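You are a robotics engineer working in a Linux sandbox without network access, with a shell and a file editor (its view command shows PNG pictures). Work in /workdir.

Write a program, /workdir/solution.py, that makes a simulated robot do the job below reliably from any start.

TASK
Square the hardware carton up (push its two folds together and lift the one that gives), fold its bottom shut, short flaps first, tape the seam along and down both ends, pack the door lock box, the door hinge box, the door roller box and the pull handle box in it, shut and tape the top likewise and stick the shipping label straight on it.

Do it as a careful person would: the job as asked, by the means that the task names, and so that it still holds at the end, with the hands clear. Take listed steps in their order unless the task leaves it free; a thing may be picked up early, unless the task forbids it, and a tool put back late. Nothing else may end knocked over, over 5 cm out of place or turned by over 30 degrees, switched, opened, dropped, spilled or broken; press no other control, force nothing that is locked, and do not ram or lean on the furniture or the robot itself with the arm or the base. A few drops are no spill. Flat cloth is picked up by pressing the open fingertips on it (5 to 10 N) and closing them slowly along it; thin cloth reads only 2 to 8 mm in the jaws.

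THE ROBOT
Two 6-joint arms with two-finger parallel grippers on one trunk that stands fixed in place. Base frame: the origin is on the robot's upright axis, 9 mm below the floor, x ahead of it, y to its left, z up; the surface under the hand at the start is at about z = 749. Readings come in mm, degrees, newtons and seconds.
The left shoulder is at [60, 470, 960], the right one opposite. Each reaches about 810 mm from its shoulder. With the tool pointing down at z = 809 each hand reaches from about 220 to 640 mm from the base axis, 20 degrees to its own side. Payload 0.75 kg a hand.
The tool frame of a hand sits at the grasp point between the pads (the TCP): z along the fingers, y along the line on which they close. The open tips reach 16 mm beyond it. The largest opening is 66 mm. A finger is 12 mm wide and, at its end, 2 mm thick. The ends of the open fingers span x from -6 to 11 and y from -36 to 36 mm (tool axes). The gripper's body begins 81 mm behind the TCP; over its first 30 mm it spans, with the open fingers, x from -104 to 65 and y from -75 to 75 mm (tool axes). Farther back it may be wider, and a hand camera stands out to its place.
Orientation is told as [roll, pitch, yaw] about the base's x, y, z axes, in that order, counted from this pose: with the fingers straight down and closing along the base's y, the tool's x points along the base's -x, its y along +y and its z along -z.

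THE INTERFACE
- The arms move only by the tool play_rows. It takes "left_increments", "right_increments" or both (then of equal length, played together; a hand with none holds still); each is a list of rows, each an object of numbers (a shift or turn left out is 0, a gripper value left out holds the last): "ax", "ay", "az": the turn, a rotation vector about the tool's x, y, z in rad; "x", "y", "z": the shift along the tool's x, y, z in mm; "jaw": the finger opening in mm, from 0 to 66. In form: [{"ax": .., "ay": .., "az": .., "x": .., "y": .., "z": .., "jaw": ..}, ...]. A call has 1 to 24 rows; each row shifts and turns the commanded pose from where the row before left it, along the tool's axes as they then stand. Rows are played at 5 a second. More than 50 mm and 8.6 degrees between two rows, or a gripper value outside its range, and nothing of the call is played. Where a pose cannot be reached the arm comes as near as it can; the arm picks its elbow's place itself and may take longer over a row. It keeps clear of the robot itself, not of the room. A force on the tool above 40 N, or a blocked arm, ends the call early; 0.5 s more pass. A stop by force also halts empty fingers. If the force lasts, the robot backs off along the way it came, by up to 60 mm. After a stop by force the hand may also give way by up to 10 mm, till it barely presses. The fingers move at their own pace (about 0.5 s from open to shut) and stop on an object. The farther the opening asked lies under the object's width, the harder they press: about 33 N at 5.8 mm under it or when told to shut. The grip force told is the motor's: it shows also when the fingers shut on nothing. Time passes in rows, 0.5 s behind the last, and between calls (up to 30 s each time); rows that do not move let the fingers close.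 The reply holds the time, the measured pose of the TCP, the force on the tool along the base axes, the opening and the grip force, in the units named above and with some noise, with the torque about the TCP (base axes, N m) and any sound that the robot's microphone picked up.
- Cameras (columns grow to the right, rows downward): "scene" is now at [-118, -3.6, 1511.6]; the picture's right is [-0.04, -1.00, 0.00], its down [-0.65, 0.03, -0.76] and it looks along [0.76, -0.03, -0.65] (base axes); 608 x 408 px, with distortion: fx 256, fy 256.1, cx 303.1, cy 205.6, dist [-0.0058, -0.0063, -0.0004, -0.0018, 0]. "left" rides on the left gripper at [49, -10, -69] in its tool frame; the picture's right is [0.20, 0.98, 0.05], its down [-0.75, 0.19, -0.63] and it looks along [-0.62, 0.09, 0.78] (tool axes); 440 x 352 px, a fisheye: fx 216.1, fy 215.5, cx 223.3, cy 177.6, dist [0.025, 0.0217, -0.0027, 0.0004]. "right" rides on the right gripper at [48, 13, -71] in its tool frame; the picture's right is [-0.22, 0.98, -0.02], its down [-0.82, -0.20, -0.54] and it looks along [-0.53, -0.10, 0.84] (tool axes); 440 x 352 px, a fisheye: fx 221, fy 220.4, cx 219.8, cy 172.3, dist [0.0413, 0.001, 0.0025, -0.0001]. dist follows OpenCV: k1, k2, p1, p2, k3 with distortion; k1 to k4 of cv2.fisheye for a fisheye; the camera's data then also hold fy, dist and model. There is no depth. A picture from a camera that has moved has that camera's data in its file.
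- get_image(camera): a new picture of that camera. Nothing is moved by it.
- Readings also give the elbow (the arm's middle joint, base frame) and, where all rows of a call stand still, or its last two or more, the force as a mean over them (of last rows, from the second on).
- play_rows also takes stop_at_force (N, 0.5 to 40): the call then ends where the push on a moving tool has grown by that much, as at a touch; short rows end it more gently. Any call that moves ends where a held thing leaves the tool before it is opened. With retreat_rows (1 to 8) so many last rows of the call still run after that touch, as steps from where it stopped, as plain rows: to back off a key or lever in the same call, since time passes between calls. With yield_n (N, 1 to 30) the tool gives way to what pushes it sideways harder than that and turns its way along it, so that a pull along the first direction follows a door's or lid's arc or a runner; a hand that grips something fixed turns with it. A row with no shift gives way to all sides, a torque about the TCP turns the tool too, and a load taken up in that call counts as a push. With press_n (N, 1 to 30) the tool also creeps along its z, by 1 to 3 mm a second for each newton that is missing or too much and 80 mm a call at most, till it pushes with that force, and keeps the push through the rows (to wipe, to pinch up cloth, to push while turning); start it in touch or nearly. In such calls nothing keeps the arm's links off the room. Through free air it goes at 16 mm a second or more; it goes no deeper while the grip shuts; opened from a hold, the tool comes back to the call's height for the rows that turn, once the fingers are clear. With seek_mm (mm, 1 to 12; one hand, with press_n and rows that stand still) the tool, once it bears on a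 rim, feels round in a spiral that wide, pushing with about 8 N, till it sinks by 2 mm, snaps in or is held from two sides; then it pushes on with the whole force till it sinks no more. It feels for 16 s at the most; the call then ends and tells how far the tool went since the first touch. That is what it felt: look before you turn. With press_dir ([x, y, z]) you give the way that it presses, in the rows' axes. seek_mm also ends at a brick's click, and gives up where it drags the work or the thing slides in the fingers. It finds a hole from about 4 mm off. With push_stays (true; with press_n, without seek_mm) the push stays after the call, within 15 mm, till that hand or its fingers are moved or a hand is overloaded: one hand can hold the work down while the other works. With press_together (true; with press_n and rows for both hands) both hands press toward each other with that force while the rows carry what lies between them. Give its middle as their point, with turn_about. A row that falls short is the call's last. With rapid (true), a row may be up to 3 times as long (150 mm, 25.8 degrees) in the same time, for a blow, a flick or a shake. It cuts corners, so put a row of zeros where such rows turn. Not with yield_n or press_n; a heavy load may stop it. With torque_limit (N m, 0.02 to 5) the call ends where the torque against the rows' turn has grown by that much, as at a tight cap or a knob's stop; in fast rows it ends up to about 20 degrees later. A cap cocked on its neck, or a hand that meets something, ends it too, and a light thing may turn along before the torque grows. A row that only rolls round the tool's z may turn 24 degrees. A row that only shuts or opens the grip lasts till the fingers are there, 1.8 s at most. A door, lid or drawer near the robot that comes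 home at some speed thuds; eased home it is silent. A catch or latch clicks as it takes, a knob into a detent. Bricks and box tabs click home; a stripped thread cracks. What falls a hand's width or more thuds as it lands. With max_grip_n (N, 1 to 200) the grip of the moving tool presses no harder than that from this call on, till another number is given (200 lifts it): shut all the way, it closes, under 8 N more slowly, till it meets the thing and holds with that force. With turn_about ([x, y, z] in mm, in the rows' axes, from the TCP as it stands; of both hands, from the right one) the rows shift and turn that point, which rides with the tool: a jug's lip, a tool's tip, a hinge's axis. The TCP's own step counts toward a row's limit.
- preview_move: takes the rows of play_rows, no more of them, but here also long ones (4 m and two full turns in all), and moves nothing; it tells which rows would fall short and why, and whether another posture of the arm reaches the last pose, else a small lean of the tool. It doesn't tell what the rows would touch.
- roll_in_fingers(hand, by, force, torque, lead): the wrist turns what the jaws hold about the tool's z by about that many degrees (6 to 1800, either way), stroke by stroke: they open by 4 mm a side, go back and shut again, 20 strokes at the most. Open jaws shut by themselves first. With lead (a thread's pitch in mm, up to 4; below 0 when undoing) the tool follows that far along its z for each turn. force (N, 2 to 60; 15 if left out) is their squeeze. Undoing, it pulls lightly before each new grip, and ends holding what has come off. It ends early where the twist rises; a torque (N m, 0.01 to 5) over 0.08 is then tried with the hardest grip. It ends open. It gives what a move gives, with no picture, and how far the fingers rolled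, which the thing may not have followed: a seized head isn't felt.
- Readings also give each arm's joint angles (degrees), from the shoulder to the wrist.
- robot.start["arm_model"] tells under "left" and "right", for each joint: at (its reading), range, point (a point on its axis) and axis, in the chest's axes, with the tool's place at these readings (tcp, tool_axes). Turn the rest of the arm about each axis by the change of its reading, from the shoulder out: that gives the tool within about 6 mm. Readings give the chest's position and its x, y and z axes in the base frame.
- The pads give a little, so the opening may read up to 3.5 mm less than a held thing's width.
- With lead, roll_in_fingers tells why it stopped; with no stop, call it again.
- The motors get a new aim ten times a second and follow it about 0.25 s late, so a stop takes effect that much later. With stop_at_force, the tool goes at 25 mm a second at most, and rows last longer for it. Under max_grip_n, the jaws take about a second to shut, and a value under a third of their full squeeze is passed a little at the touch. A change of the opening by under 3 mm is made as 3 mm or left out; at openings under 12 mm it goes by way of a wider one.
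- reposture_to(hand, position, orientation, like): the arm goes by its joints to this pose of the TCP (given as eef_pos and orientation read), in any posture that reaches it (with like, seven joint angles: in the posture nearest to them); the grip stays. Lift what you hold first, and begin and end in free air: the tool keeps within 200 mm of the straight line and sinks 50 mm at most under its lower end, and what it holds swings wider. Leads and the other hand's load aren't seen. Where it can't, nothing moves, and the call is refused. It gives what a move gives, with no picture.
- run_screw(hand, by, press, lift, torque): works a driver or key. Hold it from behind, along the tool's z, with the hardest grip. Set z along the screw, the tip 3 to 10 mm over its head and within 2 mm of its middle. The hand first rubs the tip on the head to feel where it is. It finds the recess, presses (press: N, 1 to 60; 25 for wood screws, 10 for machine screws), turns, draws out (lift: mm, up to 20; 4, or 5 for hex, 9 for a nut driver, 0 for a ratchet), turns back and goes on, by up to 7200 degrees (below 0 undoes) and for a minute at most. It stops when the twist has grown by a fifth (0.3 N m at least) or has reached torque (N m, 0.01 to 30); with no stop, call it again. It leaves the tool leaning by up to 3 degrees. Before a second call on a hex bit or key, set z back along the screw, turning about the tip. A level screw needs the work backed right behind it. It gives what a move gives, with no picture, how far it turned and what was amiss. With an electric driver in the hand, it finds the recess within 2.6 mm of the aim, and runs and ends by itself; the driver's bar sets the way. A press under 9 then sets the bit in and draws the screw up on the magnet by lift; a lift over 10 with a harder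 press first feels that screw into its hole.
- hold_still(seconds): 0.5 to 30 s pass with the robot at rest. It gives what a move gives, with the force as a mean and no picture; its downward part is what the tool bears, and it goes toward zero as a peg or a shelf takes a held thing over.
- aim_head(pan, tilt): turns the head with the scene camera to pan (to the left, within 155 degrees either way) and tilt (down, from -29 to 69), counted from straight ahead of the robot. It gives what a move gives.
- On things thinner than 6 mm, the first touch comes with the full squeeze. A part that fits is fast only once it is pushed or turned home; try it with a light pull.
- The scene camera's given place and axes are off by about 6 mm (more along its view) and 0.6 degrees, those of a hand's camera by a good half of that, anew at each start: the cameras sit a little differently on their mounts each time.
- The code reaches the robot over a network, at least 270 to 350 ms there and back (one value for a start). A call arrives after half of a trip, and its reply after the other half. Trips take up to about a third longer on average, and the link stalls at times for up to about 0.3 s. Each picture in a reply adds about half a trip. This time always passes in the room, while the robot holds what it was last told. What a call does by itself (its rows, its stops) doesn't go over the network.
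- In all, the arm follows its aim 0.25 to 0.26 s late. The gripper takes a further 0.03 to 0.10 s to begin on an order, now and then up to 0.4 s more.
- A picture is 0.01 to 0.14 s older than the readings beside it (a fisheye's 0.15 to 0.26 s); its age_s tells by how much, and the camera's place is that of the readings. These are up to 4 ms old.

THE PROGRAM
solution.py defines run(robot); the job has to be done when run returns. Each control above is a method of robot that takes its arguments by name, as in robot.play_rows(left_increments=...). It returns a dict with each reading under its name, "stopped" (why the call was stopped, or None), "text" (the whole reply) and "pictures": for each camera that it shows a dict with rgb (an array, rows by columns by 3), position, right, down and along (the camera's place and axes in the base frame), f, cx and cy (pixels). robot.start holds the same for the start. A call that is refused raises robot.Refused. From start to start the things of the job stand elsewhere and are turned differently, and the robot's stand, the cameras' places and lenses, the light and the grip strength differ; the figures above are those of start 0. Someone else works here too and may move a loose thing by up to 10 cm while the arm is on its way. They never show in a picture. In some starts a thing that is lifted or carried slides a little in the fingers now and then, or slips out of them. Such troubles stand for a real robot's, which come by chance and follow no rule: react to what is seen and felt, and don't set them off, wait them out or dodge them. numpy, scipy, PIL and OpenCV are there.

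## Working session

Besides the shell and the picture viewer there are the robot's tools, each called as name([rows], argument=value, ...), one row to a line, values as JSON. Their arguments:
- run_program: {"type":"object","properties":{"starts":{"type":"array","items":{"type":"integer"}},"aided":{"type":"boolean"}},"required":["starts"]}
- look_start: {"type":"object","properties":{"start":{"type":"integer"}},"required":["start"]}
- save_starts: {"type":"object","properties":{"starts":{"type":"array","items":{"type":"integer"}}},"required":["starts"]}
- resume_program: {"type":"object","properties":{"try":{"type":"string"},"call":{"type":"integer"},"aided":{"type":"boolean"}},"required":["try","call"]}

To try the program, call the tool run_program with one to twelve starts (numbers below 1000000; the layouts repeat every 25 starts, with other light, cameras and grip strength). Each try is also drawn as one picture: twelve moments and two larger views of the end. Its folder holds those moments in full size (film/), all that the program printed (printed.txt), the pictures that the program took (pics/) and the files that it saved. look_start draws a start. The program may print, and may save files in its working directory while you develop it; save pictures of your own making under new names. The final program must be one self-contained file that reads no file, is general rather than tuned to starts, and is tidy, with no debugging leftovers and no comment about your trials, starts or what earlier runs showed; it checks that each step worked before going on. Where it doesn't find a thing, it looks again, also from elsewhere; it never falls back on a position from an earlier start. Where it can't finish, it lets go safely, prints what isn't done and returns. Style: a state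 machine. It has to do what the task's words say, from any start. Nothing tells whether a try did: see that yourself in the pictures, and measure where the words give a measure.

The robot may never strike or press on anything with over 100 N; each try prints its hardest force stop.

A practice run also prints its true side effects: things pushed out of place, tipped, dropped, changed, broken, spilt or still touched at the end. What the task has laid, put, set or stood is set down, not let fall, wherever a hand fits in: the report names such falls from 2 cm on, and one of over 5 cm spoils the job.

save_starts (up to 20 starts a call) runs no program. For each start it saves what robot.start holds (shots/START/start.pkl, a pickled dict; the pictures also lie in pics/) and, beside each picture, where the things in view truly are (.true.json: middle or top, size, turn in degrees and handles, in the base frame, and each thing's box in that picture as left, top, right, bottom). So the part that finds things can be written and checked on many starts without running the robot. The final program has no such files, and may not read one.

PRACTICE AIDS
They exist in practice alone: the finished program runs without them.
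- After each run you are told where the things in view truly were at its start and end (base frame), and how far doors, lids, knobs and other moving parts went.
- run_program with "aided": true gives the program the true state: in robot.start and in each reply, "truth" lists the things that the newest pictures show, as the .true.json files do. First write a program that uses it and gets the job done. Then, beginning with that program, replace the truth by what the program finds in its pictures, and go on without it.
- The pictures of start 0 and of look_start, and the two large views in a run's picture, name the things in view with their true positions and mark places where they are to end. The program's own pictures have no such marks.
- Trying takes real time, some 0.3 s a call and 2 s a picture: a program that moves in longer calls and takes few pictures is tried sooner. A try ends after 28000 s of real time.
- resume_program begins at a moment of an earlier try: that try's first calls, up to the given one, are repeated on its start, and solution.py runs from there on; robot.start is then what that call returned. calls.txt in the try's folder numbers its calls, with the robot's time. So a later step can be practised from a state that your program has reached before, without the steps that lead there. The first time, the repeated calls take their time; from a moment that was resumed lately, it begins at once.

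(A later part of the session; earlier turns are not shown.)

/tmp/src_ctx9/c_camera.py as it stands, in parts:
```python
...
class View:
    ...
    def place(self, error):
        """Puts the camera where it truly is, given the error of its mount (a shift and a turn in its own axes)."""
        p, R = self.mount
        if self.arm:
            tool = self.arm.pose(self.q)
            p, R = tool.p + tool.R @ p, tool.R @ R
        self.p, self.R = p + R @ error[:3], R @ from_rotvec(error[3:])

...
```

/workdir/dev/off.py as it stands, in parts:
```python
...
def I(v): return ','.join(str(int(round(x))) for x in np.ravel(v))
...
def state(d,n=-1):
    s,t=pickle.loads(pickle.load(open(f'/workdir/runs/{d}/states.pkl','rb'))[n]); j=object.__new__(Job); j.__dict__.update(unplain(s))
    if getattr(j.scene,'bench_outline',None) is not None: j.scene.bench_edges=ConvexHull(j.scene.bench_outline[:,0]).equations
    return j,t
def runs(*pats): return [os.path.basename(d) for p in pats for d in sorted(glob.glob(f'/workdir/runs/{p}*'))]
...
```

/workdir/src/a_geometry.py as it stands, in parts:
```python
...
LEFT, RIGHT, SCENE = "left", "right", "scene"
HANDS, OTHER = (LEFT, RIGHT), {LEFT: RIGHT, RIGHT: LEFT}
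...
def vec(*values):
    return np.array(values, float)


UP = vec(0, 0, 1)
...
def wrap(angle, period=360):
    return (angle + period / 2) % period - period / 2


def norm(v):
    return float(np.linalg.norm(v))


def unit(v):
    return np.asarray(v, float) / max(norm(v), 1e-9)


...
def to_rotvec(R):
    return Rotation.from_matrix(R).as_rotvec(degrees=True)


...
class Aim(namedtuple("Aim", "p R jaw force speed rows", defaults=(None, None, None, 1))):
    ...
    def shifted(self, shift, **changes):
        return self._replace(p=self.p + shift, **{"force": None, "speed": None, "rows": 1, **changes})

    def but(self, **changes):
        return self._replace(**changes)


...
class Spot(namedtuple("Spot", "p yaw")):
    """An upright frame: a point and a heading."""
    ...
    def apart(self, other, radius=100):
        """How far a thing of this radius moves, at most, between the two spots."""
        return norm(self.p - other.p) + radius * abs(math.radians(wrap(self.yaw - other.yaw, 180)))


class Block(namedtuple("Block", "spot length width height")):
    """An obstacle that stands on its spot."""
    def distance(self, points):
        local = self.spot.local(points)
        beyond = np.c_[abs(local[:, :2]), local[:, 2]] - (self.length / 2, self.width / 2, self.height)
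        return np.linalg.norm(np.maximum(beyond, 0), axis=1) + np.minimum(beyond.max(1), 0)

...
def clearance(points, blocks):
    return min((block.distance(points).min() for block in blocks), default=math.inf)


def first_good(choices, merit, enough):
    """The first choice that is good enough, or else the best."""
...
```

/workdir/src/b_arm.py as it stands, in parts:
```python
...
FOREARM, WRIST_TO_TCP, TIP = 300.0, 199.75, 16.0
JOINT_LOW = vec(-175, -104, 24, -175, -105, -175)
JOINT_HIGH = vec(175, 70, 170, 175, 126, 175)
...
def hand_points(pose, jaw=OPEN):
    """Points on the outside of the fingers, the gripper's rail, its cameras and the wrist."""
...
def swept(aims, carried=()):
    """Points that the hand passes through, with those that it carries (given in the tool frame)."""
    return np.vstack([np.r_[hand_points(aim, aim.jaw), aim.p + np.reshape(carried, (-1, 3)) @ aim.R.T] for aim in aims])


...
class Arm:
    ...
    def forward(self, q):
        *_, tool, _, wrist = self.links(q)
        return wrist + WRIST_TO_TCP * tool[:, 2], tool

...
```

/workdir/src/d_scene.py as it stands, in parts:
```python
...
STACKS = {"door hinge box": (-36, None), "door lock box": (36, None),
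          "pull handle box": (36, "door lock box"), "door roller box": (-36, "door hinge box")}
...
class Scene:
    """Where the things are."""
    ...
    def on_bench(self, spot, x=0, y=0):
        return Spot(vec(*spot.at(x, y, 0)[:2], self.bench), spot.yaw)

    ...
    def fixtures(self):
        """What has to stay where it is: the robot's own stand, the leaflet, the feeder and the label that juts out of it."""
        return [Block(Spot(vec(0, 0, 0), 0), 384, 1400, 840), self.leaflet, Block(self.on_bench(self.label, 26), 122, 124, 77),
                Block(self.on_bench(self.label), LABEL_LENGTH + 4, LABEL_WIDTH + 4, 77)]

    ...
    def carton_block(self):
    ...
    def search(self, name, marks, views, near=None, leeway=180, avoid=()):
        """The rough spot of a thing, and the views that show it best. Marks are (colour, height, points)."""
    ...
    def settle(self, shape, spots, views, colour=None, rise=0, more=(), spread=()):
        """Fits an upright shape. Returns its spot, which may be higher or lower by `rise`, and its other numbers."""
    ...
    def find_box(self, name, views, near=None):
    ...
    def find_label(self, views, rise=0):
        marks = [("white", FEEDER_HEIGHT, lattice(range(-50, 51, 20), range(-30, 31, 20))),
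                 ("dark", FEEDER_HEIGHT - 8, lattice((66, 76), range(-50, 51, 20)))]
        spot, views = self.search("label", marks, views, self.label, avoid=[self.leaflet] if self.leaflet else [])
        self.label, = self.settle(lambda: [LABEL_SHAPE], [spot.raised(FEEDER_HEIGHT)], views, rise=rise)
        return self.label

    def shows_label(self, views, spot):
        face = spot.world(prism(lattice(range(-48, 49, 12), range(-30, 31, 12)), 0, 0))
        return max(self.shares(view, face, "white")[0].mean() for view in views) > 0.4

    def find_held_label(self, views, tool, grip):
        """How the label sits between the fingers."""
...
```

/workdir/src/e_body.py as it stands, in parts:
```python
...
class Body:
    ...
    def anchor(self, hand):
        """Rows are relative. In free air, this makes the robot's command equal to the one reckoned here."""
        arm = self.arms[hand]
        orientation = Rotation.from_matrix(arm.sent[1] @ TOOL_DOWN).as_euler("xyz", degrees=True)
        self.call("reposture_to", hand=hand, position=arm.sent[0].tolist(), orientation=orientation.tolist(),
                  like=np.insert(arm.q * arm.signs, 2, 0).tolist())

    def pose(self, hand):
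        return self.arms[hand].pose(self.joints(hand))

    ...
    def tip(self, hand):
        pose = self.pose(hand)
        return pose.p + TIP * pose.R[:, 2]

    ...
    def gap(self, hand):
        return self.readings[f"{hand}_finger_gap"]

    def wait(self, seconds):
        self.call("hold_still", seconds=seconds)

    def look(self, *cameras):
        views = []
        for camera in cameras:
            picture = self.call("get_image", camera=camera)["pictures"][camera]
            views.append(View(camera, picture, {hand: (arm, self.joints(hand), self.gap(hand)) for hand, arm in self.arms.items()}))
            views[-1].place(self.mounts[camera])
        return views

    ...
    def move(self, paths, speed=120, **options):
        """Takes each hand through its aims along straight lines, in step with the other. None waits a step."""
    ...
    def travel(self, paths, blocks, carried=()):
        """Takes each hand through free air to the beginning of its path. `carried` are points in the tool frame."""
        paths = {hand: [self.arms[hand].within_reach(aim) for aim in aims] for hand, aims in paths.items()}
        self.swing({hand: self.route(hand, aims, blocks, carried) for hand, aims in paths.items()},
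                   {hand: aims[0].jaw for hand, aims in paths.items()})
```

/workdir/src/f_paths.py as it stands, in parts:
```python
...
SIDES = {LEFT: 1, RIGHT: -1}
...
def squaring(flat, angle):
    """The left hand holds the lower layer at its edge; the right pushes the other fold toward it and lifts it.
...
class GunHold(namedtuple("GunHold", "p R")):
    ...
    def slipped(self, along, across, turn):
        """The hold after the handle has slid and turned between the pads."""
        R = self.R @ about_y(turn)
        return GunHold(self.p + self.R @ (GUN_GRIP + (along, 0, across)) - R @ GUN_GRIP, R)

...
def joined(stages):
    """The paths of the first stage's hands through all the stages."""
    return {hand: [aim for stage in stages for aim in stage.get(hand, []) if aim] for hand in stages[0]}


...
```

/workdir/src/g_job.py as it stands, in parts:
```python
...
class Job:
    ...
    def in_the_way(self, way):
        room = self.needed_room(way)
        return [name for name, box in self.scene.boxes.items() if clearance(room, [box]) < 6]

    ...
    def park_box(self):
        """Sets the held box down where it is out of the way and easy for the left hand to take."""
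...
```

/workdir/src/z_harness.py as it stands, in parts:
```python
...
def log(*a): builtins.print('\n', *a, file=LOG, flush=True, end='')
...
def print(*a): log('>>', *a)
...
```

```bash
cd /workdir && ./rg 109_start24 50 53 400; ./rg 109_start25 60 64 400; ./rg 109_start29 96 108 250 | cut -c1-250; cat dev/off.py; cat sv
```

```text
--- 109_start24
#50 |l 358,251,824 (sl27) {box 1,1 -0°}
#53 |l 362,248,772 e3,-2,19 g66.0 STOP row 7 (l) 46 N [lock 326,299,754 y58 t0]
--- 109_start25
#60 |l 599,176,832 e-3,-5,1 f-16,9,0 (sl31) {box 0,-1 0°}
#63 |l 612,175,757 e-3,-2,-5 [handle 644,241,763 y75 t0]
#64 |l 608,177,833 e-2,-2,1
--- 109_start29
#96 |l 407,123,1017
#98 |l 369,112,904 (slr50) {tube 1,-2 1° s-2}
#102 |l 406,52,904 g2.4
#103 |l 417,22,1035 e1,0,-6 f6,-12,1 g2.4 C 396,3,919 y-41 w89 up0,-51,25
#104 |l 402,61,968 g2.4 C 360,-3,876 y-32 w89
#105 |l 375,77,1048
== true_up @105 t=197
#106 |l 408,37,1211 |r 269,-148,1051
#108 |l 267,140,1053 (slr53) {carton 6,-1 0° s-3 1,34,7,6}
"""offline helpers"""
import glob,pickle,os,sys,time
for f in sorted(glob.glob('/workdir/src/[a-y]_*.py')): exec(compile(open(f).read(),f,'exec'))
np.set_printoptions(precision=1,suppress=True,linewidth=200)
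_h=open('/workdir/src/z_harness.py').read(); exec(_h[_h.index('def unplain'):_h.index('class Enough')])
def I(v): return ','.join(str(int(round(x))) for x in np.ravel(v))
def shots(d):
    o=[]
    for v,m in pickle.load(open(f'/workdir/runs/{d}/shots.pkl','rb')):
        x=object.__new__(View); x.__dict__.update(unplain(v)); x.meta=m; o.append(x)
    A=state(d)[0].body.arms
    for x in o: x.stance={h:(A[h],*x.meta['hands'][h]) for h in HANDS}
    return o
def state(d,n=-1):
    s,t=pickle.loads(pickle.load(open(f'/workdir/runs/{d}/states.pkl','rb'))[n]); j=object.__new__(Job); j.__dict__.update(unplain(s))
    if getattr(j.scene,'bench_outline',None) is not None: j.scene.bench_edges=ConvexHull(j.scene.bench_outline[:,0]).equations
    return j,t
def runs(*pats): return [os.path.basename(d) for p in pats for d in sorted(glob.glob(f'/workdir/runs/{p}*'))]
def sheet(ims,cols,out='a',sc=1):
    H=max(i.shape[0] for i in ims);W=max(i.shape[1] for i in ims); M=np.zeros((-(-len(ims)//cols)*H,cols*W,3),np.uint8)
    for k,i in enumerate(ims): M[k//cols*H:,k%cols*W:][:i.shape[0],:i.shape[1]]=i if i.ndim==3 else i[...,None]
    cv2.imwrite(f'/workdir/v/{out}.png',cv2.resize(M,None,fx=sc,fy=sc,interpolation=cv2.INTER_AREA if sc<1 else cv2.INTER_CUBIC)[:,:,::-1])

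def use_truth():
    g=globals(); g['DEV']={}; exec(_h[_h.index('def true_carton'):_h.index('def clog')],g); exec(open('/workdir/dev/truth.py').read(),g)
def fake(j,verbose=True):
    """dry run: no physics; the scene is as expected"""
    b=j.body; b.readings={'time_s':0}; j.scene.__dict__={**Scene().__dict__,**j.scene.__dict__}
    Body.call=lambda s,c,**k:{'stopped':None}; Body.joints=lambda s,h:s.arms[h].q; Body.look=lambda s,*c:[]
    class Any(float):
        __lt__=__gt__=lambda s,o:(o in(17,28))
        __sub__=lambda s,o:0
    Body.gap=lambda s,h:Any(1)
    for k in ('flat','tube','carton','gun','label'): setattr(Scene,'find_'+k,lambda s,*a,k=k,**kw:getattr(s,k))
    Scene.find_box=lambda s,n,*a,**k:s.boxes[n]; Scene.find_hold=lambda s,v,t,h:h
    j.worst={}; j.flips=[]
    def play(s,tracks,**o):
        out=''
        for h,t in tracks.items():
            a=s.arms[h]; Q=np.array([a.q]+[x[0] for x in t]); m=np.minimum(Q-JOINT_LOW,JOINT_HIGH-Q).min(0); d=abs(np.diff(Q,axis=0)).max()
            for x in t: a.row_to(*x)
            if Q[:,4].min()<0<Q[:,4].max(): j.flips.append(j.state[:9]+h[0].upper())
            c=min(clearance(hand_points(a.pose(q),a.jaw),j.scene.fixtures()) for q in Q)
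            out+=f' |{h[0]} n{len(t)} m{m.min():.0f}(q{m.argmin()}) d{d:.0f} c{c:.0f}'
            w=j.worst.setdefault(j.state,[99,0,999]); w[:]=min(w[0],round(m.min())),max(w[1],round(d)),min(w[2],round(c))
        if verbose: print(j.state,out)
    Body.play=play
    return j

def dense_hand(a,jaw=None):
    jaw=(a.jaw or 0) if jaw is None else jaw
    def box(x,y,z): return list(itertools.product(*[np.linspace(l,h,int((h-l)/10)+2) for l,h in (x,y,z)]))
    P=box((-20,20),(-75,75),(-103,-81))+box((-104,-20),(-22,22),(-140,-102))+box((20,65),(-22,22),(-103,-65))+box((-30,30),(-32,32),(-235,-103))
    for z in np.linspace(-81,16,14):
        w=np.interp(z,(-55,-20,16),(24,14,6)); t=np.interp(z,(-55,-20,16),(29,15,2))
        P+=[(x*w,s*(jaw/2+k*t),z) for x in(-1,0,1) for s in(-1,1) for k in(0,.5,1)]
    return a.p+np.array(P)@a.R.T

def ortho(v,spot,z,x0,x1,y0,y1,res=1.0):
    X,Y=np.meshgrid(np.arange(x0,x1,res),np.arange(y1,y0,-res)); P=spot.world(np.stack([X,Y,0*X+z],-1).reshape(-1,3))
    uv=v.project(P).reshape(*X.shape,2).astype(np.float32); return cv2.remap(v.rgb,uv[...,0],uv[...,1],cv2.INTER_CUBIC)

def layouts():
    import json
    L={}
    for d in glob.glob('/workdir/shots/*'):
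        for f in glob.glob(d+'/pics/*.true.json'):
            for t in json.load(open(f))['things']: L.setdefault(int(os.path.basename(d))%25,{}).setdefault(t['name'],t)
    return dict(sorted(L.items()))

def arm_gap(A,al,ar,extra=None):
    out=[]
    for h,a in ((LEFT,al),(RIGHT,ar)):
        q=A[h].postures(a)
        if not q: return -99
        *_,e,w=A[h].links(q[0]); out.append((dense_hand(a),np.linspace(e,w,20)))
    (hl,fl),(hr,fr)=out
    if extra is not None: hr=np.vstack([hr,extra])
    return min(cdist(hl,hr).min(),cdist(hl,fr).min()-35,cdist(fl,hr).min()-35,cdist(fl,fr).min()-70)
def fine_ease(arm,P):
    Q=[Aim(*blend(a,b,t)) for a,b in zip(P,P[1:]) for t in np.linspace(0,1,8)]; return arm.best_ease(Q)
def trace(arm,P,k=0):
    q=arm.postures(P[0])[k]; o=[]
    for a,b in zip(P[:1]+P,P):
        for t in np.linspace(0,1,12):
            n=Arm.nearest(arm.postures(blend(a,b,t)),q); q=q if n is None else n
        o+=[f"{norm(b.p-200*b.R[:,2]-arm.shoulder):.0f}:{I(q[3:])}"]
    return ' '.join(o)

def survey_views(r):
    V=[v for v in shots(r) if v.meta['state']=='calibrate']; T=V[-1].meta['truth']
    c,R,_=[v.meta['carton'] for v in V if v.meta['carton']][-1]; b=T['door lock box']['foot_top_z'][0]
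    return V,T,Spot(vec(*c[:2],b),heading_of(R[:,0]))

SHOW=[]
def show_fits(ev=True):
    g=globals(); _f=g['fit_outline']
    def f(shape,start,spread,S):
        r,m0=_f(shape,start,spread,S); SHOW.append([])
        for s in S:
            im=s.rgb.astype(np.uint8).copy(); e=np.dstack([(127+120*s.evidence).astype(np.uint8)]*3)
            for p,c in ((start,(0,120,255)),(r,(0,255,0))):
                m=cv2.morphologyEx(s.cover(shape(*p)),cv2.MORPH_GRADIENT,np.ones((2,2)))>0; im[m]=c; e[m]=c
            SHOW[-1]+=[im,e] if ev else [im]
        return r,m0
    g['fit_outline']=f
#!/usr/bin/env python3
"""sv RUN i,j,k [cols] [scale]  - sheet of shots"""
exec(open('/workdir/dev/off.py').read())
V=shots(runs(sys.argv[1])[0]); a=sys.argv
sheet([V[i].rgb if V[i].camera!=SCENE else V[i].rgb[28:380,84:524] for i in map(int,a[2].split(','))],int(a[3]) if len(a)>3 else 3,sc=float(a[4]) if len(a)>4 else 1)
```

```bash
cd /workdir && cat dev/see4.py; python3 dev/see4.py 109_start29 105 53; cat src/c_finding.py
```

```text
exec(open('/workdir/dev/off.py').read())
exec(open('/workdir/dev/see2.py').read().split("if __name__")[0].split('\n',1)[1])
show_fits()
r,n,i=sys.argv[1],int(sys.argv[2]),int(sys.argv[3]); k=int(sys.argv[4]) if len(sys.argv)>4 else 3
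j,t=state(r,n); V=shots(r); S=j.scene; print(S.bench_colours)
c=S.find_carton(V[i:i+k]); print(c,S.skew,S.flaps,S.agreement)
sheet(SHOW[-1],3)
{'left': array([116.8, 151.2, 145.4], dtype=float32), 'right': array([120.7, 161.9, 153.8], dtype=float32), 'scene': array([ 99.2, 129.6, 125.8], dtype=float32)}
Spot(p=array([365.3,  -4.2, 875. ]), yaw=np.float64(-31.25)) -3.0 [np.float64(0.72), np.float64(34.2), np.float64(7.199999999999999), np.float64(5.5200000000000005)] 0.795943538440455


# ----------------------------------------------------------------------------------------------------- finding

# Each colour by how its chroma differs from the bench's: the direction, and the lengths at which it begins and is full.
HUES = {"card": (-53, 0.25, 0.42), "orange": (-52, 0.45, 0.8), "red": (-15, 0.35, 0.7), "yellow": (-78, 0.3, 0.7),
        "green": (-128, 0.15, 0.45), "blue": (125, 0.08, 0.3)}
GRID = np.stack(np.meshgrid(np.arange(150, 1000, 4.0), np.arange(-780, 640, 4.0), 0, indexing="ij"), -1)[:, :, 0]


def ramp(values, low, high):
    return np.clip((values - low) / (high - low), 0, 1)


def chroma(rgb):
    """The logarithms of red and of blue over green, which do not change with the shade."""
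    logs = np.log(rgb + 6)
    return logs[..., ::2] - logs[..., 1:2]


def bench_colour(views, height):
    """The bench is the bluest of the large areas in front of the robot."""
    samples = [view.sample(prism(lattice(range(330, 680, 12), range(-480, 480, 12)), height, height)) for view in views]
    rgb = np.vstack([rgb[known & (rgb[:, 1] > 55)] for rgb, known in samples])
    order = np.argsort(chroma(rgb) @ (1, -1))
    return np.median(rgb[order[:len(order) // 2]], axis=0)


def likeness(rgb, colour, bench):
    """How much, from 0 to 1, pixels are of a colour, in a picture where the bench has the given one."""
    if colour.startswith("not "):
        return 1 - likeness(rgb, colour[4:], bench)
    tint, shade = chroma(rgb) - chroma(bench), (rgb[..., 0] + 6) / (bench[0] + 6)
    if colour == "bench":
        return ramp(np.linalg.norm(tint, axis=-1), 0.16, 0.08) * ramp(shade, 0.4, 0.55)
    if colour == "white":
        return ramp(shade, 1.15, 1.45) * ramp(np.linalg.norm(tint, axis=-1), 0.55, 0.35)
    if colour == "dark":
        return np.maximum(ramp(shade, 0.9, 0.5), ramp(shade, 1.4, 1.1) * ramp(tint @ (1, -1), 0.03, 0.15))
    direction, begins, full = HUES[colour]
    return ramp(tint @ level(direction)[:2] - 0.7 * abs(tint @ level(direction + 90)[:2]), begins, full)


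def lattice(xs, ys):
    return np.array(list(itertools.product(xs, ys)), float)


def circle(x, y, radius, count=16):
    return np.array([vec(x, y) + radius * level(360 * i / count)[:2] for i in range(count)])


def prism(outline, low, high):
    return np.array([(x, y, z) for z in (low, high) for x, y in outline])


def cuboid(length, width, low, high):
    return prism(lattice((-length / 2, length / 2), (-width / 2, width / 2)), low, high)


def best_match(maps, marks, near, leeway):
    """The cell and the yaw at which each set of marks lies best on its map, and how well. `near` is the likeliest spot."""
    rows, columns = maps[0].shape
    rim = int(max(abs(points).max() for points in marks) * 1.5 / 4) + 1
    maps = [np.pad(values.astype(np.float32), rim) for values in maps]
    distance = np.zeros((rows, columns)) if near.p is None else np.linalg.norm((GRID - near.p)[..., :2], axis=-1)
    likely = (distance < 150) * (1 - 0.25 * ramp(distance, 10, 60))
    best = -1, None, None
    for yaw in near.yaw + np.arange(-leeway, leeway, 5):
        score = likely * (1 if near.p is None else 1 - 0.25 * ramp(abs(yaw - near.yaw), 5, 30))
        for values, points in zip(maps, marks):
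            cells = np.round(points @ about_z(yaw)[:2, :2].T / 4).astype(int) + rim
            score = score * sum(values[i:i + rows, j:j + columns] for i, j in cells) / len(cells)
        if score.max() > best[0]:
            best = score.max(), np.unravel_index(score.argmax(), score.shape), yaw
    return best[1], float(best[2]), best[0] ** (1 / len(maps))


class Sighting:
    """What a picture shows of a ball of space, as a pinhole camera that is aimed at it would see it."""

    SIZE = 360

    def __init__(self, view, centre, radius):
        self.view = view
        along = unit(centre - view.p)
        right = unit(np.cross(view.R[:, 1], along))
        self.R = np.c_[right, np.cross(along, right), along]
        self.focal = self.SIZE / 2 / math.tan(math.asin(min(radius / norm(centre - view.p), 0.87)))
        across = (np.indices((self.SIZE, self.SIZE)).T - self.SIZE / 2) / self.focal
        self.rays = across @ self.R[:, :2].T + along
        self.rgb, self.known = view.sample(view.p + 100 * self.rays)
        self.evidence = None            # from 1 on the thing to -1 beside it

    def cover(self, parts):
        """The pixels that these convex parts cover."""
        mask = np.zeros((self.SIZE, self.SIZE), np.float32)
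        for part in parts:
            seen = (part - self.view.p) @ self.R
            pixels = seen[:, :2] / np.maximum(seen[:, 2:], 10) * self.focal + self.SIZE / 2
            cv2.fillConvexPoly(mask, cv2.convexHull((16 * pixels).astype(np.int32)), 1, shift=4)
        return mask

    def ground(self, height):
        """Where the pixels' rays meet a level plane."""
        return self.view.p + self.rays * (height - self.view.p[2]) / np.minimum(self.rays[..., 2:], -0.01)

    def weigh(self, belongs, trust=1):
        self.evidence = (np.minimum(2 * belongs - 1, trust) * self.known).astype(np.float32)

    def learn_colours(self, parts):
        """Weighs the pixels by the colours inside and round the parts."""
        inside = self.cover(parts) > 0
        around = ~inside & (cv2.dilate(inside.astype(np.uint8), np.ones((71, 71))) > 0)
        bins = (self.rgb // 8).astype(int) @ (1024, 32, 1)
        own, other = (gaussian_filter(np.bincount(bins[mask & self.known], minlength=32 ** 3).reshape(32, 32, 32)
                                      / (1.0 + (mask & self.known).sum()), 0.8).ravel() for mask in (inside, around))
        self.weigh((own / (own + other + 1e-7))[bins])


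def fit_outline(shape, start, spread, sightings):
    """The numbers, within about their spread of the start, at which a shape covers just what belongs to it, and how well."""
    start, spread = vec(*start), vec(*spread)

    def merit(change):
        parts = shape(*(start + change * spread))
        return sum(np.vdot(sighting.cover(parts), sighting.evidence) for sighting in sightings) - 8 * change @ change

    change = np.zeros(len(start))
    best = merit(change)
    for step in (1, 0.4, 0.15, 0.06):
        for _ in range(8):
            before = change
            for direction in [*(step * np.eye(len(start))[spread > 0]), None]:
                for trial in (2 * change - before,) if direction is None else (change + direction, change - direction):
                    value = merit(trial)
                    if value > best:
                        best, change = value, trial
                        break
            if change is before:
                break
    return start + change * spread, best
```

View /workdir/v/a.png

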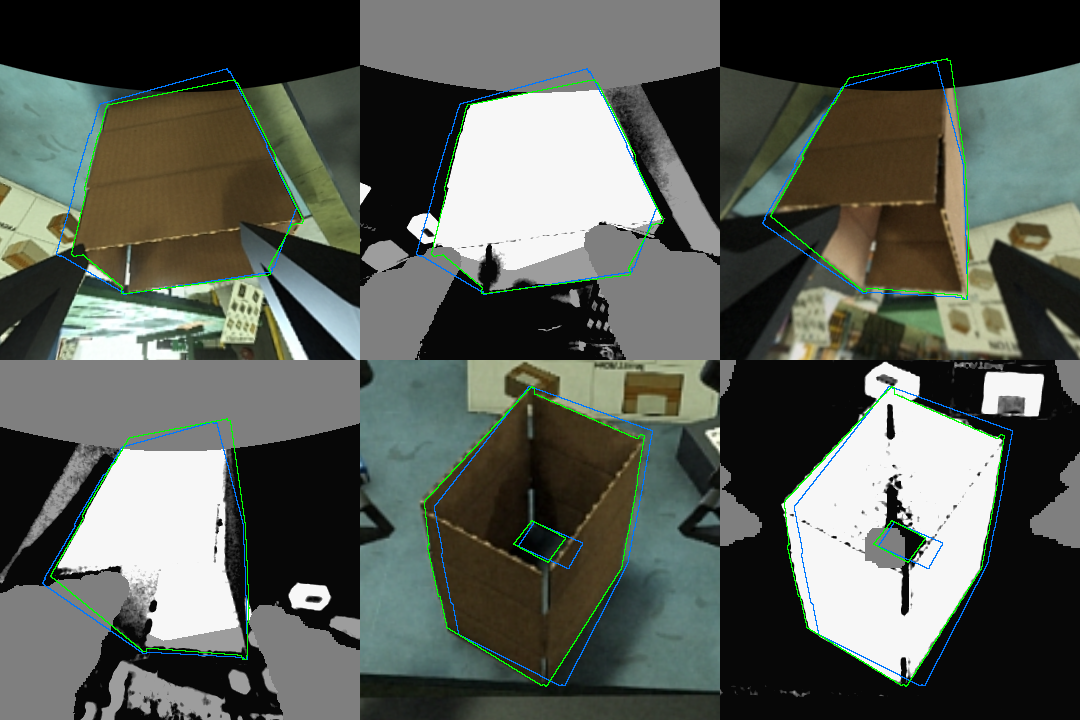

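```bash
cd /workdir && cat dev/dl.py; cat > /tmp/t.py <<'E'
exec(open('/workdir/dev/off.py').read())
import re
for r in runs('10[0-9]','09'):
    try: L=open(f'runs/{r}/log.txt').read()
    except: continue
    m=re.search(r'== square @(\d+)',L)
    if not m: continue
    try: j,t=state(r,int(m[1]))
    except Exception as e: continue
    take,bend,leave=squaring(j.scene.flat,135); B=j.scene.fixtures()[0]; o=''
    for h in HANDS:
        P=swept(joined([take,bend])[h]); d=B.distance(P); o+=f' {h} {d.min():.0f} at {I(P[d.argmin()])}'
    print(r,I(j.scene.flat.p),round(j.scene.flat.yaw),o,'BODY' if "robot's body" in L else '')
E
python3 /tmp/t.py; grep -l "robot's body" runs/*/log.txt
```

```text
"""dry run of whole layouts"""
exec(open('/workdir/dev/off.py').read())
L=layouts(); import builtins
def scene_of(k):
    for r in sorted(glob.glob('/workdir/runs/*'))[::-1]:
        r=os.path.basename(r)
        if int(r[:3])>=56 and int(r.split('start')[1])%25==k and '== calib' in open(f'/workdir/runs/{r}/log.txt').read():
            f=f'/tmp/sc_{r}.pkl'
            if not os.path.exists(f): os.system(f'''python3 -c "exec(open('/workdir/dev/off.py').read()); s=Scene(); s.survey([v for v in shots('{r}') if v.meta['state']=='calibrate']); pickle.dump(s,open('{f}','wb'))"''')
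            return pickle.load(open(f,'rb'))
    T=L[k]; s=Scene(); s.bench=T['door lock box']['foot_top_z'][0]
    blk=lambda t:Block(Spot(vec(*t['centre'][:2],s.bench),t['yaw']),*t['size'])
    s.boxes={n:blk(T[n]) for n in BOXES if n in T}
    for i,n in enumerate(BOXES): s.boxes.setdefault(n,Block(Spot(vec(350+60*i,480,s.bench),90),*BOXES[n][1]))
    s.leaflet=blk(T['leaflet']) if 'leaflet' in T else Block(Spot(vec(800,0,s.bench),-90),424,196,267)
    t=T.get('red tape gun',L[5]['red tape gun']); s.gun=Spot(Spot(vec(*t['centre'][:2],s.bench+29),t['yaw']).world(-GUN_MIDDLE),t['yaw'])
    t=T['shipping label']; s.label=Spot(vec(*t['centre']),t['yaw']+90)
    t=T['hardware carton']; f=Spot(vec(*t['centre'][:2],s.bench),t['yaw']); s.flat=Spot(f.at(WIDTH/2,0,0),f.yaw)
    s.bench_outline=np.float32([[230,-600],[230,560],[900,560],[900,-600]]); return s
for k in map(int,sys.argv[1].split(',')):
    j=Job.__new__(Job); B=state('095_start5',101)[0].body; _B=Body; Body_=Body; Body=lambda r:B; j.__init__(None); Body=Body_; j.scene=scene_of(k); fake(j,len(sys.argv)>2); j.state='plan_work_place'
    Scene.tape_cover=lambda s,v:[1]; Scene.shows_label=lambda *a:False; Scene.find_held_label=lambda s,v,p,g:g._replace(slant=g.slant+5); Scene.find_stuck_label=lambda s,v,n:n; Body.tip=lambda s,h:s.aim(h).p+TIP*s.aim(h).R[:,2]
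    Job.withdraw=lambda s,h:0; Job.check_box_grip=lambda s:0; msgs=[]; print=lambda *a:msgs.append(' '.join(map(str,a))) if len(sys.argv)<3 else builtins.print(*a); t0=time.time(); j.run(); print=builtins.print
    print(k,I(j.work_place.p[:2]),j.work_place.yaw,[I([*s.p[:2],s.yaw]) for s in j.flat_way],f"slide{j.visits[chr(115)+'lide_flat']-1} park{j.visits['make_room']-1} pack{j.visits['pack']-1}",j.label_grip and tuple(j.label_grip[:3]),len(j.flips),{s:w for s,w in j.worst.items() if w[0]<3 or w[1]>20 or w[2]<(5 if s!='take_label' else -20)},[m for m in dict.fromkeys(msgs) if 'degrees off' not in m and 'is done' not in m],f"{time.time()-t0:.0f}s",flush=True)
102_start0 431,57,749 -135  left 15 at 203,211,850 right 20 at 211,-135,847 
102_start1 472,-5,746 -109  left 10 at 199,34,847 right 142 at 334,-205,846 
102_start12 472,31,736 -111  left 9 at 201,81,837 right 134 at 326,-163,835 
102_start3 470,29,745 -110  left 9 at 198,74,846 right 137 at 328,-168,845 
105_start25 431,57,750 -135  left 16 at 204,213,851 right 19 at 209,-134,848 
105_start26 473,-4,746 -108  left 10 at 200,31,847 right 147 at 339,-206,846 
105_start28 470,32,745 -109  left 7 at 197,72,845 right 140 at 332,-168,844 
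105_start37 470,28,735 -111  left 6 at 198,78,836 right 132 at 324,-166,835 
109_start20 423,58,743 -134  left 4 at 192,210,844 right 13 at 205,-137,841 
109_start21 477,-2,736 -104  left 10 at 202,13,837 right 165 at 357,-213,836 
109_start22 441,31,744 -116  left 5 at 175,102,845 right 89 at 281,-151,844 BODY
109_start23 461,17,748 -117  left 10 at 196,93,849 right 105 at 297,-162,848 BODY
109_start24 471,-41,738 -116  left 13 at 205,32,838 right 116 at 308,-222,837 
109_start25 430,58,750 -135  left 13 at 200,211,850 right 20 at 210,-136,848 
109_start26 472,-4,746 -109  left 10 at 198,33,847 right 144 at 336,-205,846 
109_start29 452,-61,749 -114  left 9 at 183,0,849 right 106 at 298,-249,848 
093_start0 417,71,749 -117  left -16 at 176,137,823 right 60 at 252,-106,848 BODY
093_start5 447,20,751 -118  left 12 at 183,102,852 right 88 at 279,-155,850 
095_start5 452,33,750 -115  left 11 at 185,103,851 right 102 at 293,-150,850 
runs/077_start5/log.txt
runs/093_start0/log.txt
runs/094_start12/log.txt
runs/109_start22/log.txt
runs/109_start23/log.txt
```

```bash
cd /workdir && grep -h -B2 "robot's body" runs/109_start23/log.txt runs/094_start12/log.txt runs/077_start5/log.txt | grep -v ">> Setback" | cut -c1-260 | head -24; cat src/a_geometry.py | sed -n 95,170p
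```

```text
 #410 |l 175,384,979 dq12 |r 258,116,979 e2,-2,2 f-4,-13,-3  (slr156)  {carton 11,7 1° s0 18,98,78,102}
 #414 |l 353,495,947 e-1,1,-3 |r 404,132,818 e2,-3,-2 f-13,-13,4
 #416 |l 302,497,819 e84,67,2 dq29  <<left hand out of reach, approached as far as the arm can: row 4 (row 4: the arm would meet the robot's body; short by 4.0 mm and 1.0 degrees)>>
 #417 |l 300,495,819
 #418 |l 299,496,822 e20,-10,-29 dq21  <<left hand out of reach, approached as far as the arm can: row 1 (row 1: the arm would meet the robot's body; short by 11.0 mm and 0.0 degrees)>>
--
 #429 |l 174,383,976  (slr159)  {carton 11,6 2° s0 16,98,78,100}
 #433 |l 353,489,945 e0,-2,-4 |r 409,131,824 e5,-4,3
 #435 |l 301,497,821 e84,68,4 dq30  <<left hand out of reach, approached as far as the arm can: row 4 (row 4: the arm would meet the robot's body; short by 11.0 mm and 3.0 degrees)>>
 #436 |l 301,496,821
 #437 |l 299,499,827 e20,-6,-26 dq22  <<left hand out of reach, approached as far as the arm can: row 1 (row 1: the arm would meet the robot's body; short by 9.0 mm and 0.0 degrees)>>
--
 #448 |l 174,381,977  (slr162)  {carton 11,7 2° s0 18,96,78,97}
 #452 |l 353,492,945 e0,-1,-3 |r 409,138,822 e4,1,1 f-14,-13,4
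 #454 |l 302,499,821 e85,69,4 dq30  <<left hand out of reach, approached as far as the arm can: row 4 (row 4: the arm would meet the robot's body; short by 9.0 mm and 3.0 degrees)>>
 #455 |l 302,499,821
 #456 |l 299,501,829 e18,-6,-24 dq19  <<left hand out of reach, approached as far as the arm can: row 1 (row 1: the arm would meet the robot's body; short by 3.0 mm and 0.0 degrees)>>
--
  C 375,26,742 y-176 w90 up-26,0,51
 left hand would fall short: row 12, 13, 14, 15, 16, 17, 18, 19, 20, 21, 22, 23, 24 (row 12: the arm would meet the robot's body; short by 7.0 mm and 0.0 degrees; no clear posture reaches the last pose from here)
--
 right (58, 13, -90) ('1', '392,-73,974', 158, ', 2, 3, 4, 5, 6, 7, 8, 9, 10, 11, 12, 13, 14, 19, 20, 21, 22, 23, 24 (row 1: joint 4 at it')
 right (0, 38, 90) ('1', '407,-280,940', 150, ', 2, 3, 4, 5, 6, 7, 8, 9, 10, 11, 12, 13, 14, 15, 16, 17, 18, 19, 20, 21, 22, 23, 24 (row ')
 left (0, 90, 0) ('15', '196,300,776', -2, ", 16, 17, 18, 19, 20, 21, 22, 23, 24 (row 15: the arm would meet the robot's body; short b")

class Aim(namedtuple("Aim", "p R jaw force speed rows", defaults=(None, None, None, 1))):
    """A pose for the tool, with the opening and the force that the hand is to exert there."""

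    def shifted(self, shift, **changes):
        return self._replace(p=self.p + shift, **{"force": None, "speed": None, "rows": 1, **changes})

    def but(self, **changes):
        return self._replace(**changes)


def blend(a, b, t):
    return a[0] + (b[0] - a[0]) * t, a[1] @ from_rotvec(to_rotvec(a[1].T @ b[1]) * t)


class Spot(namedtuple("Spot", "p yaw")):
    """An upright frame: a point and a heading."""

    @property
    def x(self):
        return level(self.yaw)

    @property
    def y(self):
        return level(self.yaw + 90)

    def turned(self, angle):
        return Spot(self.p, self.yaw + angle)

    def raised(self, height):
        return Spot(self.p + height * UP, self.yaw)

    def toward(self, other, t):
        return Spot(self.p + (other.p - self.p) * t, self.yaw + wrap(other.yaw - self.yaw) * t)

    def at(self, x, y, z):
        return self.world(vec(x, y, z))

    def world(self, points):
        return self.p + np.asarray(points, float) @ about_z(self.yaw).T

    def local(self, points):
        return (points - self.p) @ about_z(self.yaw)

    def apart(self, other, radius=100):
        """How far a thing of this radius moves, at most, between the two spots."""
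        return norm(self.p - other.p) + radius * abs(math.radians(wrap(self.yaw - other.yaw, 180)))


class Block(namedtuple("Block", "spot length width height")):
    """An obstacle that stands on its spot."""

    def distance(self, points):
        local = self.spot.local(points)
        beyond = np.c_[abs(local[:, :2]), local[:, 2]] - (self.length / 2, self.width / 2, self.height)
        return np.linalg.norm(np.maximum(beyond, 0), axis=1) + np.minimum(beyond.max(1), 0)

    def footprint(self, step=20):
        sides = (np.linspace(-size / 2, size / 2, int(size / step) + 2) for size in (self.length, self.width))
        return self.spot.world(np.stack(np.meshgrid(*sides, 0), -1).reshape(-1, 3))


def clearance(points, blocks):
    return min((block.distance(points).min() for block in blocks), default=math.inf)


def first_good(choices, merit, enough):
    """The first choice that is good enough, or else the best."""
    best, best_merit = None, -math.inf
    for choice in choices:
        value = merit(choice)
        if value >= enough:
            return choice
        if value > best_merit:
            best, best_merit = choice, value
    return best
```

```bash
cd /workdir && cat > dev/probe.py <<'E'
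def extra(job):
    body, flat = job.body, job.scene.flat
    take, bend, leave = squaring(flat, 135); job.travel(take, bend, leave)
    arm = body.arms[LEFT]; p0, R0 = arm.sent
    log('sent', I(p0), 'true', I(body.pose(LEFT).p), I(to_rotvec(R0 @ body.pose(LEFT).R.T)), I(arm.q))
    for dy in (0, -100, 100):
      for dx in range(-50, 31, 10 if dy else 5):
        rows = [dict(zip('xyz', (R0.T @ d).tolist())) for d in [vec(dx, dy, 30)] + [vec(0, 0, -4)] * 23]
        t = body.robot.preview_move(left_increments=rows)['text']; m = re.search(r'row (\d+): ([^;]*)', t)
        if m:
            p = p0 + (dx, dy, 30 - 4 * (int(m[1]) - 1)); P = hand_points((p, R0), 0); d = job.scene.fixtures()[0].distance(P)
            log(dy, dx, m[1], m[2][-12:], I(p + TIP * R0[:, 2]), f'{d.min():.0f}', I(P[d.argmin()]))
        else: log(dy, dx, 'free')
E
./mk resume=109_start22:120 extra=probe away
```

```text
(no output)
```

resume_program(try="109_start22", call=120)

```text
start 22: the program ran to its end; ended at 232 s after 37 calls; force stops 0; side effects: none; picture: runs/116_start22/film.png
truly, at the start (base frame, mm): door lock box middle [597.0, 30.0, 763.0], turned -99.0 degrees; hardware carton inside top [371.0, 85.0, 823.0], turned -112.0 degrees; door hinge box middle [463.0, 272.0, 760.0], turned -91.0 degrees; door roller box middle [360.0, 269.0, 765.0], turned -92.0 degrees; pull handle box middle [287.0, 254.0, 759.0], turned -95.0 degrees; shipping label middle [492.0, -264.0, 820.0], turned -90.0 degrees; hardware carton back wall middle [355.0, -70.0, 755.0], turned to 178.0 degrees (shut 90.0, open 0.0); hardware carton back bottom flap middle [273.0, -36.0, 755.0], turned to 0.0 degrees (shut 90.0, open 0.0); hardware carton back top flap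 middle [437.0, -104.0, 755.0], turned to 0.0 degrees (shut 90.0, open 0.0); hardware carton front bottom flap middle [330.0, 102.0, 746.0], turned to 0.0 degrees (shut 90.0, open 0.0); hardware carton left bottom flap middle [345.0, 129.0, 753.0], turned to 0.0 degrees (shut 90.0, open 0.0); hardware carton left wall middle [423.0, 96.0, 753.0], turned to 2.0 degrees (shut 90.0, open 0.0); hardware carton front top flap middle [494.0, 35.0, 746.0], turned to 0.0 degrees (shut 90.0, open 0.0); hardware carton left top flap middle [502.0, 64.0, 753.0], turned to 0.0 degrees (shut 90.0, open 0.0); label feeder middle [518.0, -264.0, 782.0], turned -90.0 degrees; leaflet middle [750.0, -80.0, 877.0], turned -91.0 degrees
truly, at the end (base frame, mm): hardware carton inside top [434.0, 119.0, 823.0], turned -116.0 degrees; door hinge box middle [434.0, 389.0, 760.0], turned 1.0 degrees; door roller box middle [542.0, 321.0, 765.0], turned -45.0 degrees; pull handle box middle [294.0, 355.0, 759.0], turned 0.0 degrees; shipping label middle [492.0, -264.0, 820.0], turned -90.0 degrees; hardware carton front bottom flap middle [395.0, 138.0, 746.0], turned to 0.2 degrees (shut 90.0, open 0.0); hardware carton left bottom flap middle [412.0, 163.0, 753.0], turned to 0.0 degrees (shut 90.0, open 0.0); hardware carton right wall middle [394.0, -63.0, 749.0], turned to 2.0 degrees (shut 90.0, open 0.0); hardware carton back wall middle [408.0, -36.0, 755.0], turned to 178.0 degrees (shut 90.0, open 0.0); hardware carton right bottom flap middle [318.0, -25.0, 749.0], turned to -0.0 degrees (shut 90.0, open 0.0); hardware carton back bottom flap middle [328.0, 4.0, 755.0], turned to 0.0 degrees (shut 90.0, open 0.0); hardware carton back top flap middle [487.0, -75.0, 755.0],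 turned to 0.0 degrees (shut 90.0, open 0.0); hardware carton left wall middle [488.0, 126.0, 753.0], turned to 2.0 degrees (shut 90.0, open 0.0); label feeder middle [518.0, -264.0, 782.0], turned -90.0 degrees; hardware carton left top flap middle [564.0, 88.0, 753.0], turned to 0.0 degrees (shut 90.0, open 0.0); hardware carton front top flap middle [554.0, 59.0, 746.0], turned to 0.0 degrees (shut 90.0, open 0.0)
truly, parts that move: hardware carton back wall turns from 90 (shut) to 0 (open) degrees: 178 at the start, 178 to 178 on the way, 178 at the end; hardware carton back bottom flap turns from 90 (shut) to 0 (open) degrees: 0 at the start, 0 to 0 on the way, 0 at the end; hardware carton back top flap turns from 90 (shut) to 0 (open) degrees: 0 at the start, 0 to 0 on the way, 0 at the end; hardware carton front bottom flap turns from 90 (shut) to 0 (open) degrees: 0 at the start, 0 to 0.2 on the way, 0.2 at the end; hardware carton left bottom flap turns from 90 (shut) to 0 (open) degrees: 0 at the start, 0 to 0 on the way, 0 at the end; hardware carton left wall turns from 90 (shut) to 0 (open) degrees: 2 at the start, 2 to 2 on the way, 2 at the end; hardware carton front top flap turns from 90 (shut) to 0 (open) degrees: 0 at the start, 0 to 0 on the way, 0 at the end; hardware carton left top flap turns from 90 (shut) to 0 (open) degrees: 0 at the start, 0 to 0 on the way, 0 at the end
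```

```bash
cd /workdir && cat runs/116_start22/log.txt | sed "s/robot's body//" | tr -s ' ' | paste -sd'|'
```

```text
| #121 |l 332,143,793 |r 365,-127,816| sent 301,126,806 true 322,148,804 2,-1,-8 -65,22,132,118,26,-53| 0 -50 1 261,120,825 1 148,170,841| 0 -45 1 266,120,825 1 153,170,841| 0 -40 1 271,120,825 1 158,170,841| 0 -35 1 276,120,825 1 163,170,841| 0 -30 1 281,120,825 1 168,170,841| 0 -25 1 286,120,825 1 173,170,841| 0 -20 4 291,120,813 -11 178,170,829| 0 -15 5 296,120,809 -9 183,170,825| 0 -10 15 301,120,769 -17 175,178,800| 0 -5 15 306,120,769 -12 180,178,800| 0 0 15 311,120,769 -7 185,178,800| 0 5 16 316,120,765 -10 175,86,830| 0 10 17 321,120,761 -12 180,86,826| 0 15 18 326,120,757 -7 185,86,822| 0 20 19 331,120,753 -2 190,86,818| 0 25 free| 0 30 free| -100 -50 1 261,20,825 1 148,70,841| -100 -40 1 271,20,825 1 158,70,841| -100 -30 1 281,20,825 1 168,70,841| -100 -20 4 291,20,813 -11 178,70,829| -100 -10 15 301,20,769 -17 175,78,800| -100 0 15 311,20,769 -7 185,78,800| -100 10 17 321,20,761 -12 180,-14,826| -100 20 19 331,20,753 -2 190,-14,818| -100 30 free| 100 -50 1 261,220,825 1 148,270,841| 100 -40 1 271,220,825 1 158,270,841| 100 -30 1 281,220,825 1 168,270,841| 100 -20 4 291,220,813 -11 178,270,829| 100 -10 15 301,220,769 -17 175,278,800| 100 0 15 311,220,769 -7 185,278,800| 100 10 17 321,220,761 -12 180,186,826| 100 20 19 331,220,753 -2 190,186,818| 100 30 free| == end t=216 cpu=1
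```

```bash
cd /workdir && ./ed b <<'E'
OPEN = 66

=>
OPEN = 66
STAND = Block(Spot(vec(0, 0, 0), 0), 384, 1400, 840)

====
        """The least distance, in degrees, from joint limits and from a straight wrist along a path begun at q."""
=>
        """How far a path begun at q keeps from joint limits, a straight wrist, and the stand as the robot reckons it."""
====
                least = min(least, (q - JOINT_LOW).min(), (JOINT_HIGH - q).min(), abs(q[4]) - 6)
=>
                least = min(least, (q - JOINT_LOW).min(), (JOINT_HIGH - q).min(), abs(q[4]) - 6)
            if b.p[0] < 380 and b.p[2] < 860:
                least = min(least, clearance(hand_points(self.forward(q)), [STAND]) + 3)
E
./ed d <<'E'
        return [Block(Spot(vec(0, 0, 0), 0), 384, 1400, 840), self.leaflet,
=>
        return [STAND, self.leaflet,
====
        self.carton, self.skew, *self.flaps = self.settle(
=>
        self.carton, self.skew, *flaps = self.settle(
====
spread=[3 * loose, 12, 12, 12, 12])
=>
spread=[3 * loose, 12, 12, 12, 12])
        # A flap may be hidden in the outline, but it does not fold by itself.
        self.flaps = [angle if before > 20 else min(angle, 20) for angle, before in zip(flaps, self.flaps)]
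E
./ed g <<'E'
        self.work_room = None  
=>
        self.bad_places = []                                    # where squaring has failed
        self.work_room = None  
====
        body = self.body
        if self.hold and body.gap(RIGHT) < 15:
...
    def locate(
=>
        body = self.body
        for hand in hands:
            arm, pose = body.arms[hand], body.pose(hand)
            if arm.load or body.gap(hand) < 0.7:
                back = pose.shifted(30 * UP)
            else:
                pose = pose.but(jaw=min(OPEN, body.gap(hand) + 30))
                back = pose.shifted(-40 * pose.R[:, 2])
            way = [pose.but(rows=3), back, back.shifted(50 * UP - 30 * pose.R[:, 2]), back.shifted(110 * UP + 60 * unit(arm.shoulder - pose.p))]
            for aim in way if arm.load or body.tip(hand)[2] < FREE_AIR else []:
                with contextlib.suppress(Setback):
                    body.move({hand: [aim]}, 80)
            with contextlib.suppress(Setback):
                body.anchor(hand)
            if arm.load and body.gap(hand) < 15:
                self.note_loss(hand, pose.p)

    def note_loss(self, hand, point):
        """What this hand held has slipped out of it at a point."""
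        if self.box_grip:
            self.fallen, box = self.box_grip.name, self.scene.boxes[self.box_grip.name]
            self.scene.boxes[self.fallen] = box._replace(spot=self.scene.on_bench(Spot(point, box.spot.yaw)))
        self.body.arms[hand].load = self.box_grip = self.hold = None

    def locate(
====
MOST_VISITS, MOST_SETBACKS = 14, 4  
=>
FREE_AIR = 1040                             # above everything on the bench
MOST_VISITS, MOST_SETBACKS = 14, 4  
====
        self.overbend, self.strip_is_whole
=>
        self.fallen = None                                      # the name of a box that has to be found again
        self.overbend, self.strip_is_whole
====
            return norm(goal.p - flat.p) / 2 + abs(wrap(goal.yaw - flat.yaw)) + abs(goal.p[1]) / 2 + 80 * len(self.in_the_way([goal]))
=>
            return (norm(goal.p - flat.p) / 2 + abs(wrap(goal.yaw - flat.yaw)) + abs(goal.p[1]) / 2 + 80 * len(self.in_the_way([goal]))
                    + 200 * sum(goal.apart(place) < 25 for place in self.bad_places))
====
        boxes = self.scene.boxes
        names = self.in_the_way
=>
        self.recover_box()
        boxes = self.scene.boxes
        names = self.in_the_way
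====
        grip = first_good(grips, margin, 3)
=>
        def awkwardness(grip):
            return norm(grip.R[2, :2]) + 2 * abs(grip.R[2, 1]) + 0.6 * (grip.hand == RIGHT)

        grip = first_good(sorted(grips, key=awkwardness), margin, 3)
====
        if self.box_grip:
            self.park_box()
            return False
        box = scene.boxes[name]
=>
        box = scene.boxes[name]
====
        try:
            seen = scene.find_box(name, body.look(SCENE, hand), box.spot)
        except Setback:
            seen = self.locate(lambda views: scene.find_box(name, views), vec(430, 150, scene.bench), pitch=55)
=>
        seen = self.see_box(name, hand)
====
    def take_box(self, grip):
=>
    def see_box(self, name, hand):
        """Finds a box from where the hand is, or else by looking over the bench."""
        scene = self.scene
        try:
            return scene.find_box(name, self.body.look(SCENE, hand), scene.boxes[name].spot)
        except Setback:
            return self.locate(lambda views: scene.find_box(name, views), vec(430, 150, scene.bench), pitch=55)

    def recover_box(self):
        """After a setback: sets down a box that is still held, or finds one that has slipped."""
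        if self.box_grip:
            self.park_box()
        if self.fallen:
            scene, point = self.scene, self.scene.boxes[self.fallen].spot.p
            if scene.upright and scene.carton_block().distance(point[None]) < 0:
                self.packed.append(self.fallen)
            else:
                self.locate(lambda views: scene.find_box(self.fallen, views, Spot(point, 0)), point, [LEFT], pitch=55)
            self.fallen = None

    def take_box(self, grip):
====
        scene.find_box(name, body.look(SCENE, hand), place.spot)
=>
        self.see_box(name, hand)
====
        self.scene, state = max(results, key=lambda result: result[0].agreement)
=>
        self.bad_places.append(scene.flat)
        self.scene, state = max(results, key=lambda result: result[0].agreement)
====
        for state, find in (("slide_flat", Scene.find_flat),
=>
        for state, find in (("plan_squaring", Scene.find_flat),
====
(None if state == "slide_flat" else near)
=>
(None if state == "plan_squaring" else near)
====
        body.move(fold, 50)
        body.wait(8 if hand == RIGHT else 1)
        body.move(ease, 80)
        scene.flaps[1 - SIDES[hand]] = 85
=>
        scene.flaps[1 - SIDES[hand]] = 85
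        body.move(fold, 50)
        body.wait(8 if hand == RIGHT else 1)
        body.move(ease, 80)
====
        self.body.move({hand: begin}, 40)
        self.scene.flaps[number] = 90
=>
        self.scene.flaps[number] = 90
        self.body.move({hand: begin}, 40)
====
        self.gun_place = self.gun_place or scene.gun
        grip, *rise
=>
        grip, *rise
====
        body.move({RIGHT: rise}, 70)
=>
        self.gun_place = self.gun_place or scene.gun
        body.move({RIGHT: rise}, 70)
====
        body, scene = self.body, self.scene
        if len(self.packed) == len(STACKS):
=>
        body, scene = self.body, self.scene
        self.recover_box()
        if len(self.packed) == len(STACKS):
====
        if scene.shows_label(views[:1], scene.label):
            print("The label has stayed on the feeder.")
            return "take_label"
        grip = self.label_grip = scene.find_held_label(views[:2], body.pose(RIGHT), grip)
=>
        grip = self.label_grip = scene.find_held_label(views[:2], body.pose(RIGHT), grip)
        if scene.agreement < 0.6 or scene.shows_label(views[:1], scene.label):
            scene.find_label(views[:1])
            print("The label has stayed on the feeder.")
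            return "take_label"
E
grep -h -o "{held[^}]*}" runs/10[2-9]*/log.txt
```

```text
{held 22,38,90,10,1 agr0.88}
{held 36,46,90,11,0 agr0.64}
{held 40,46,90,13,-1 agr0.65}
{held 40,46,90,15,0 agr0.74}
{held 26,38,90,13,1 agr0.92}
```

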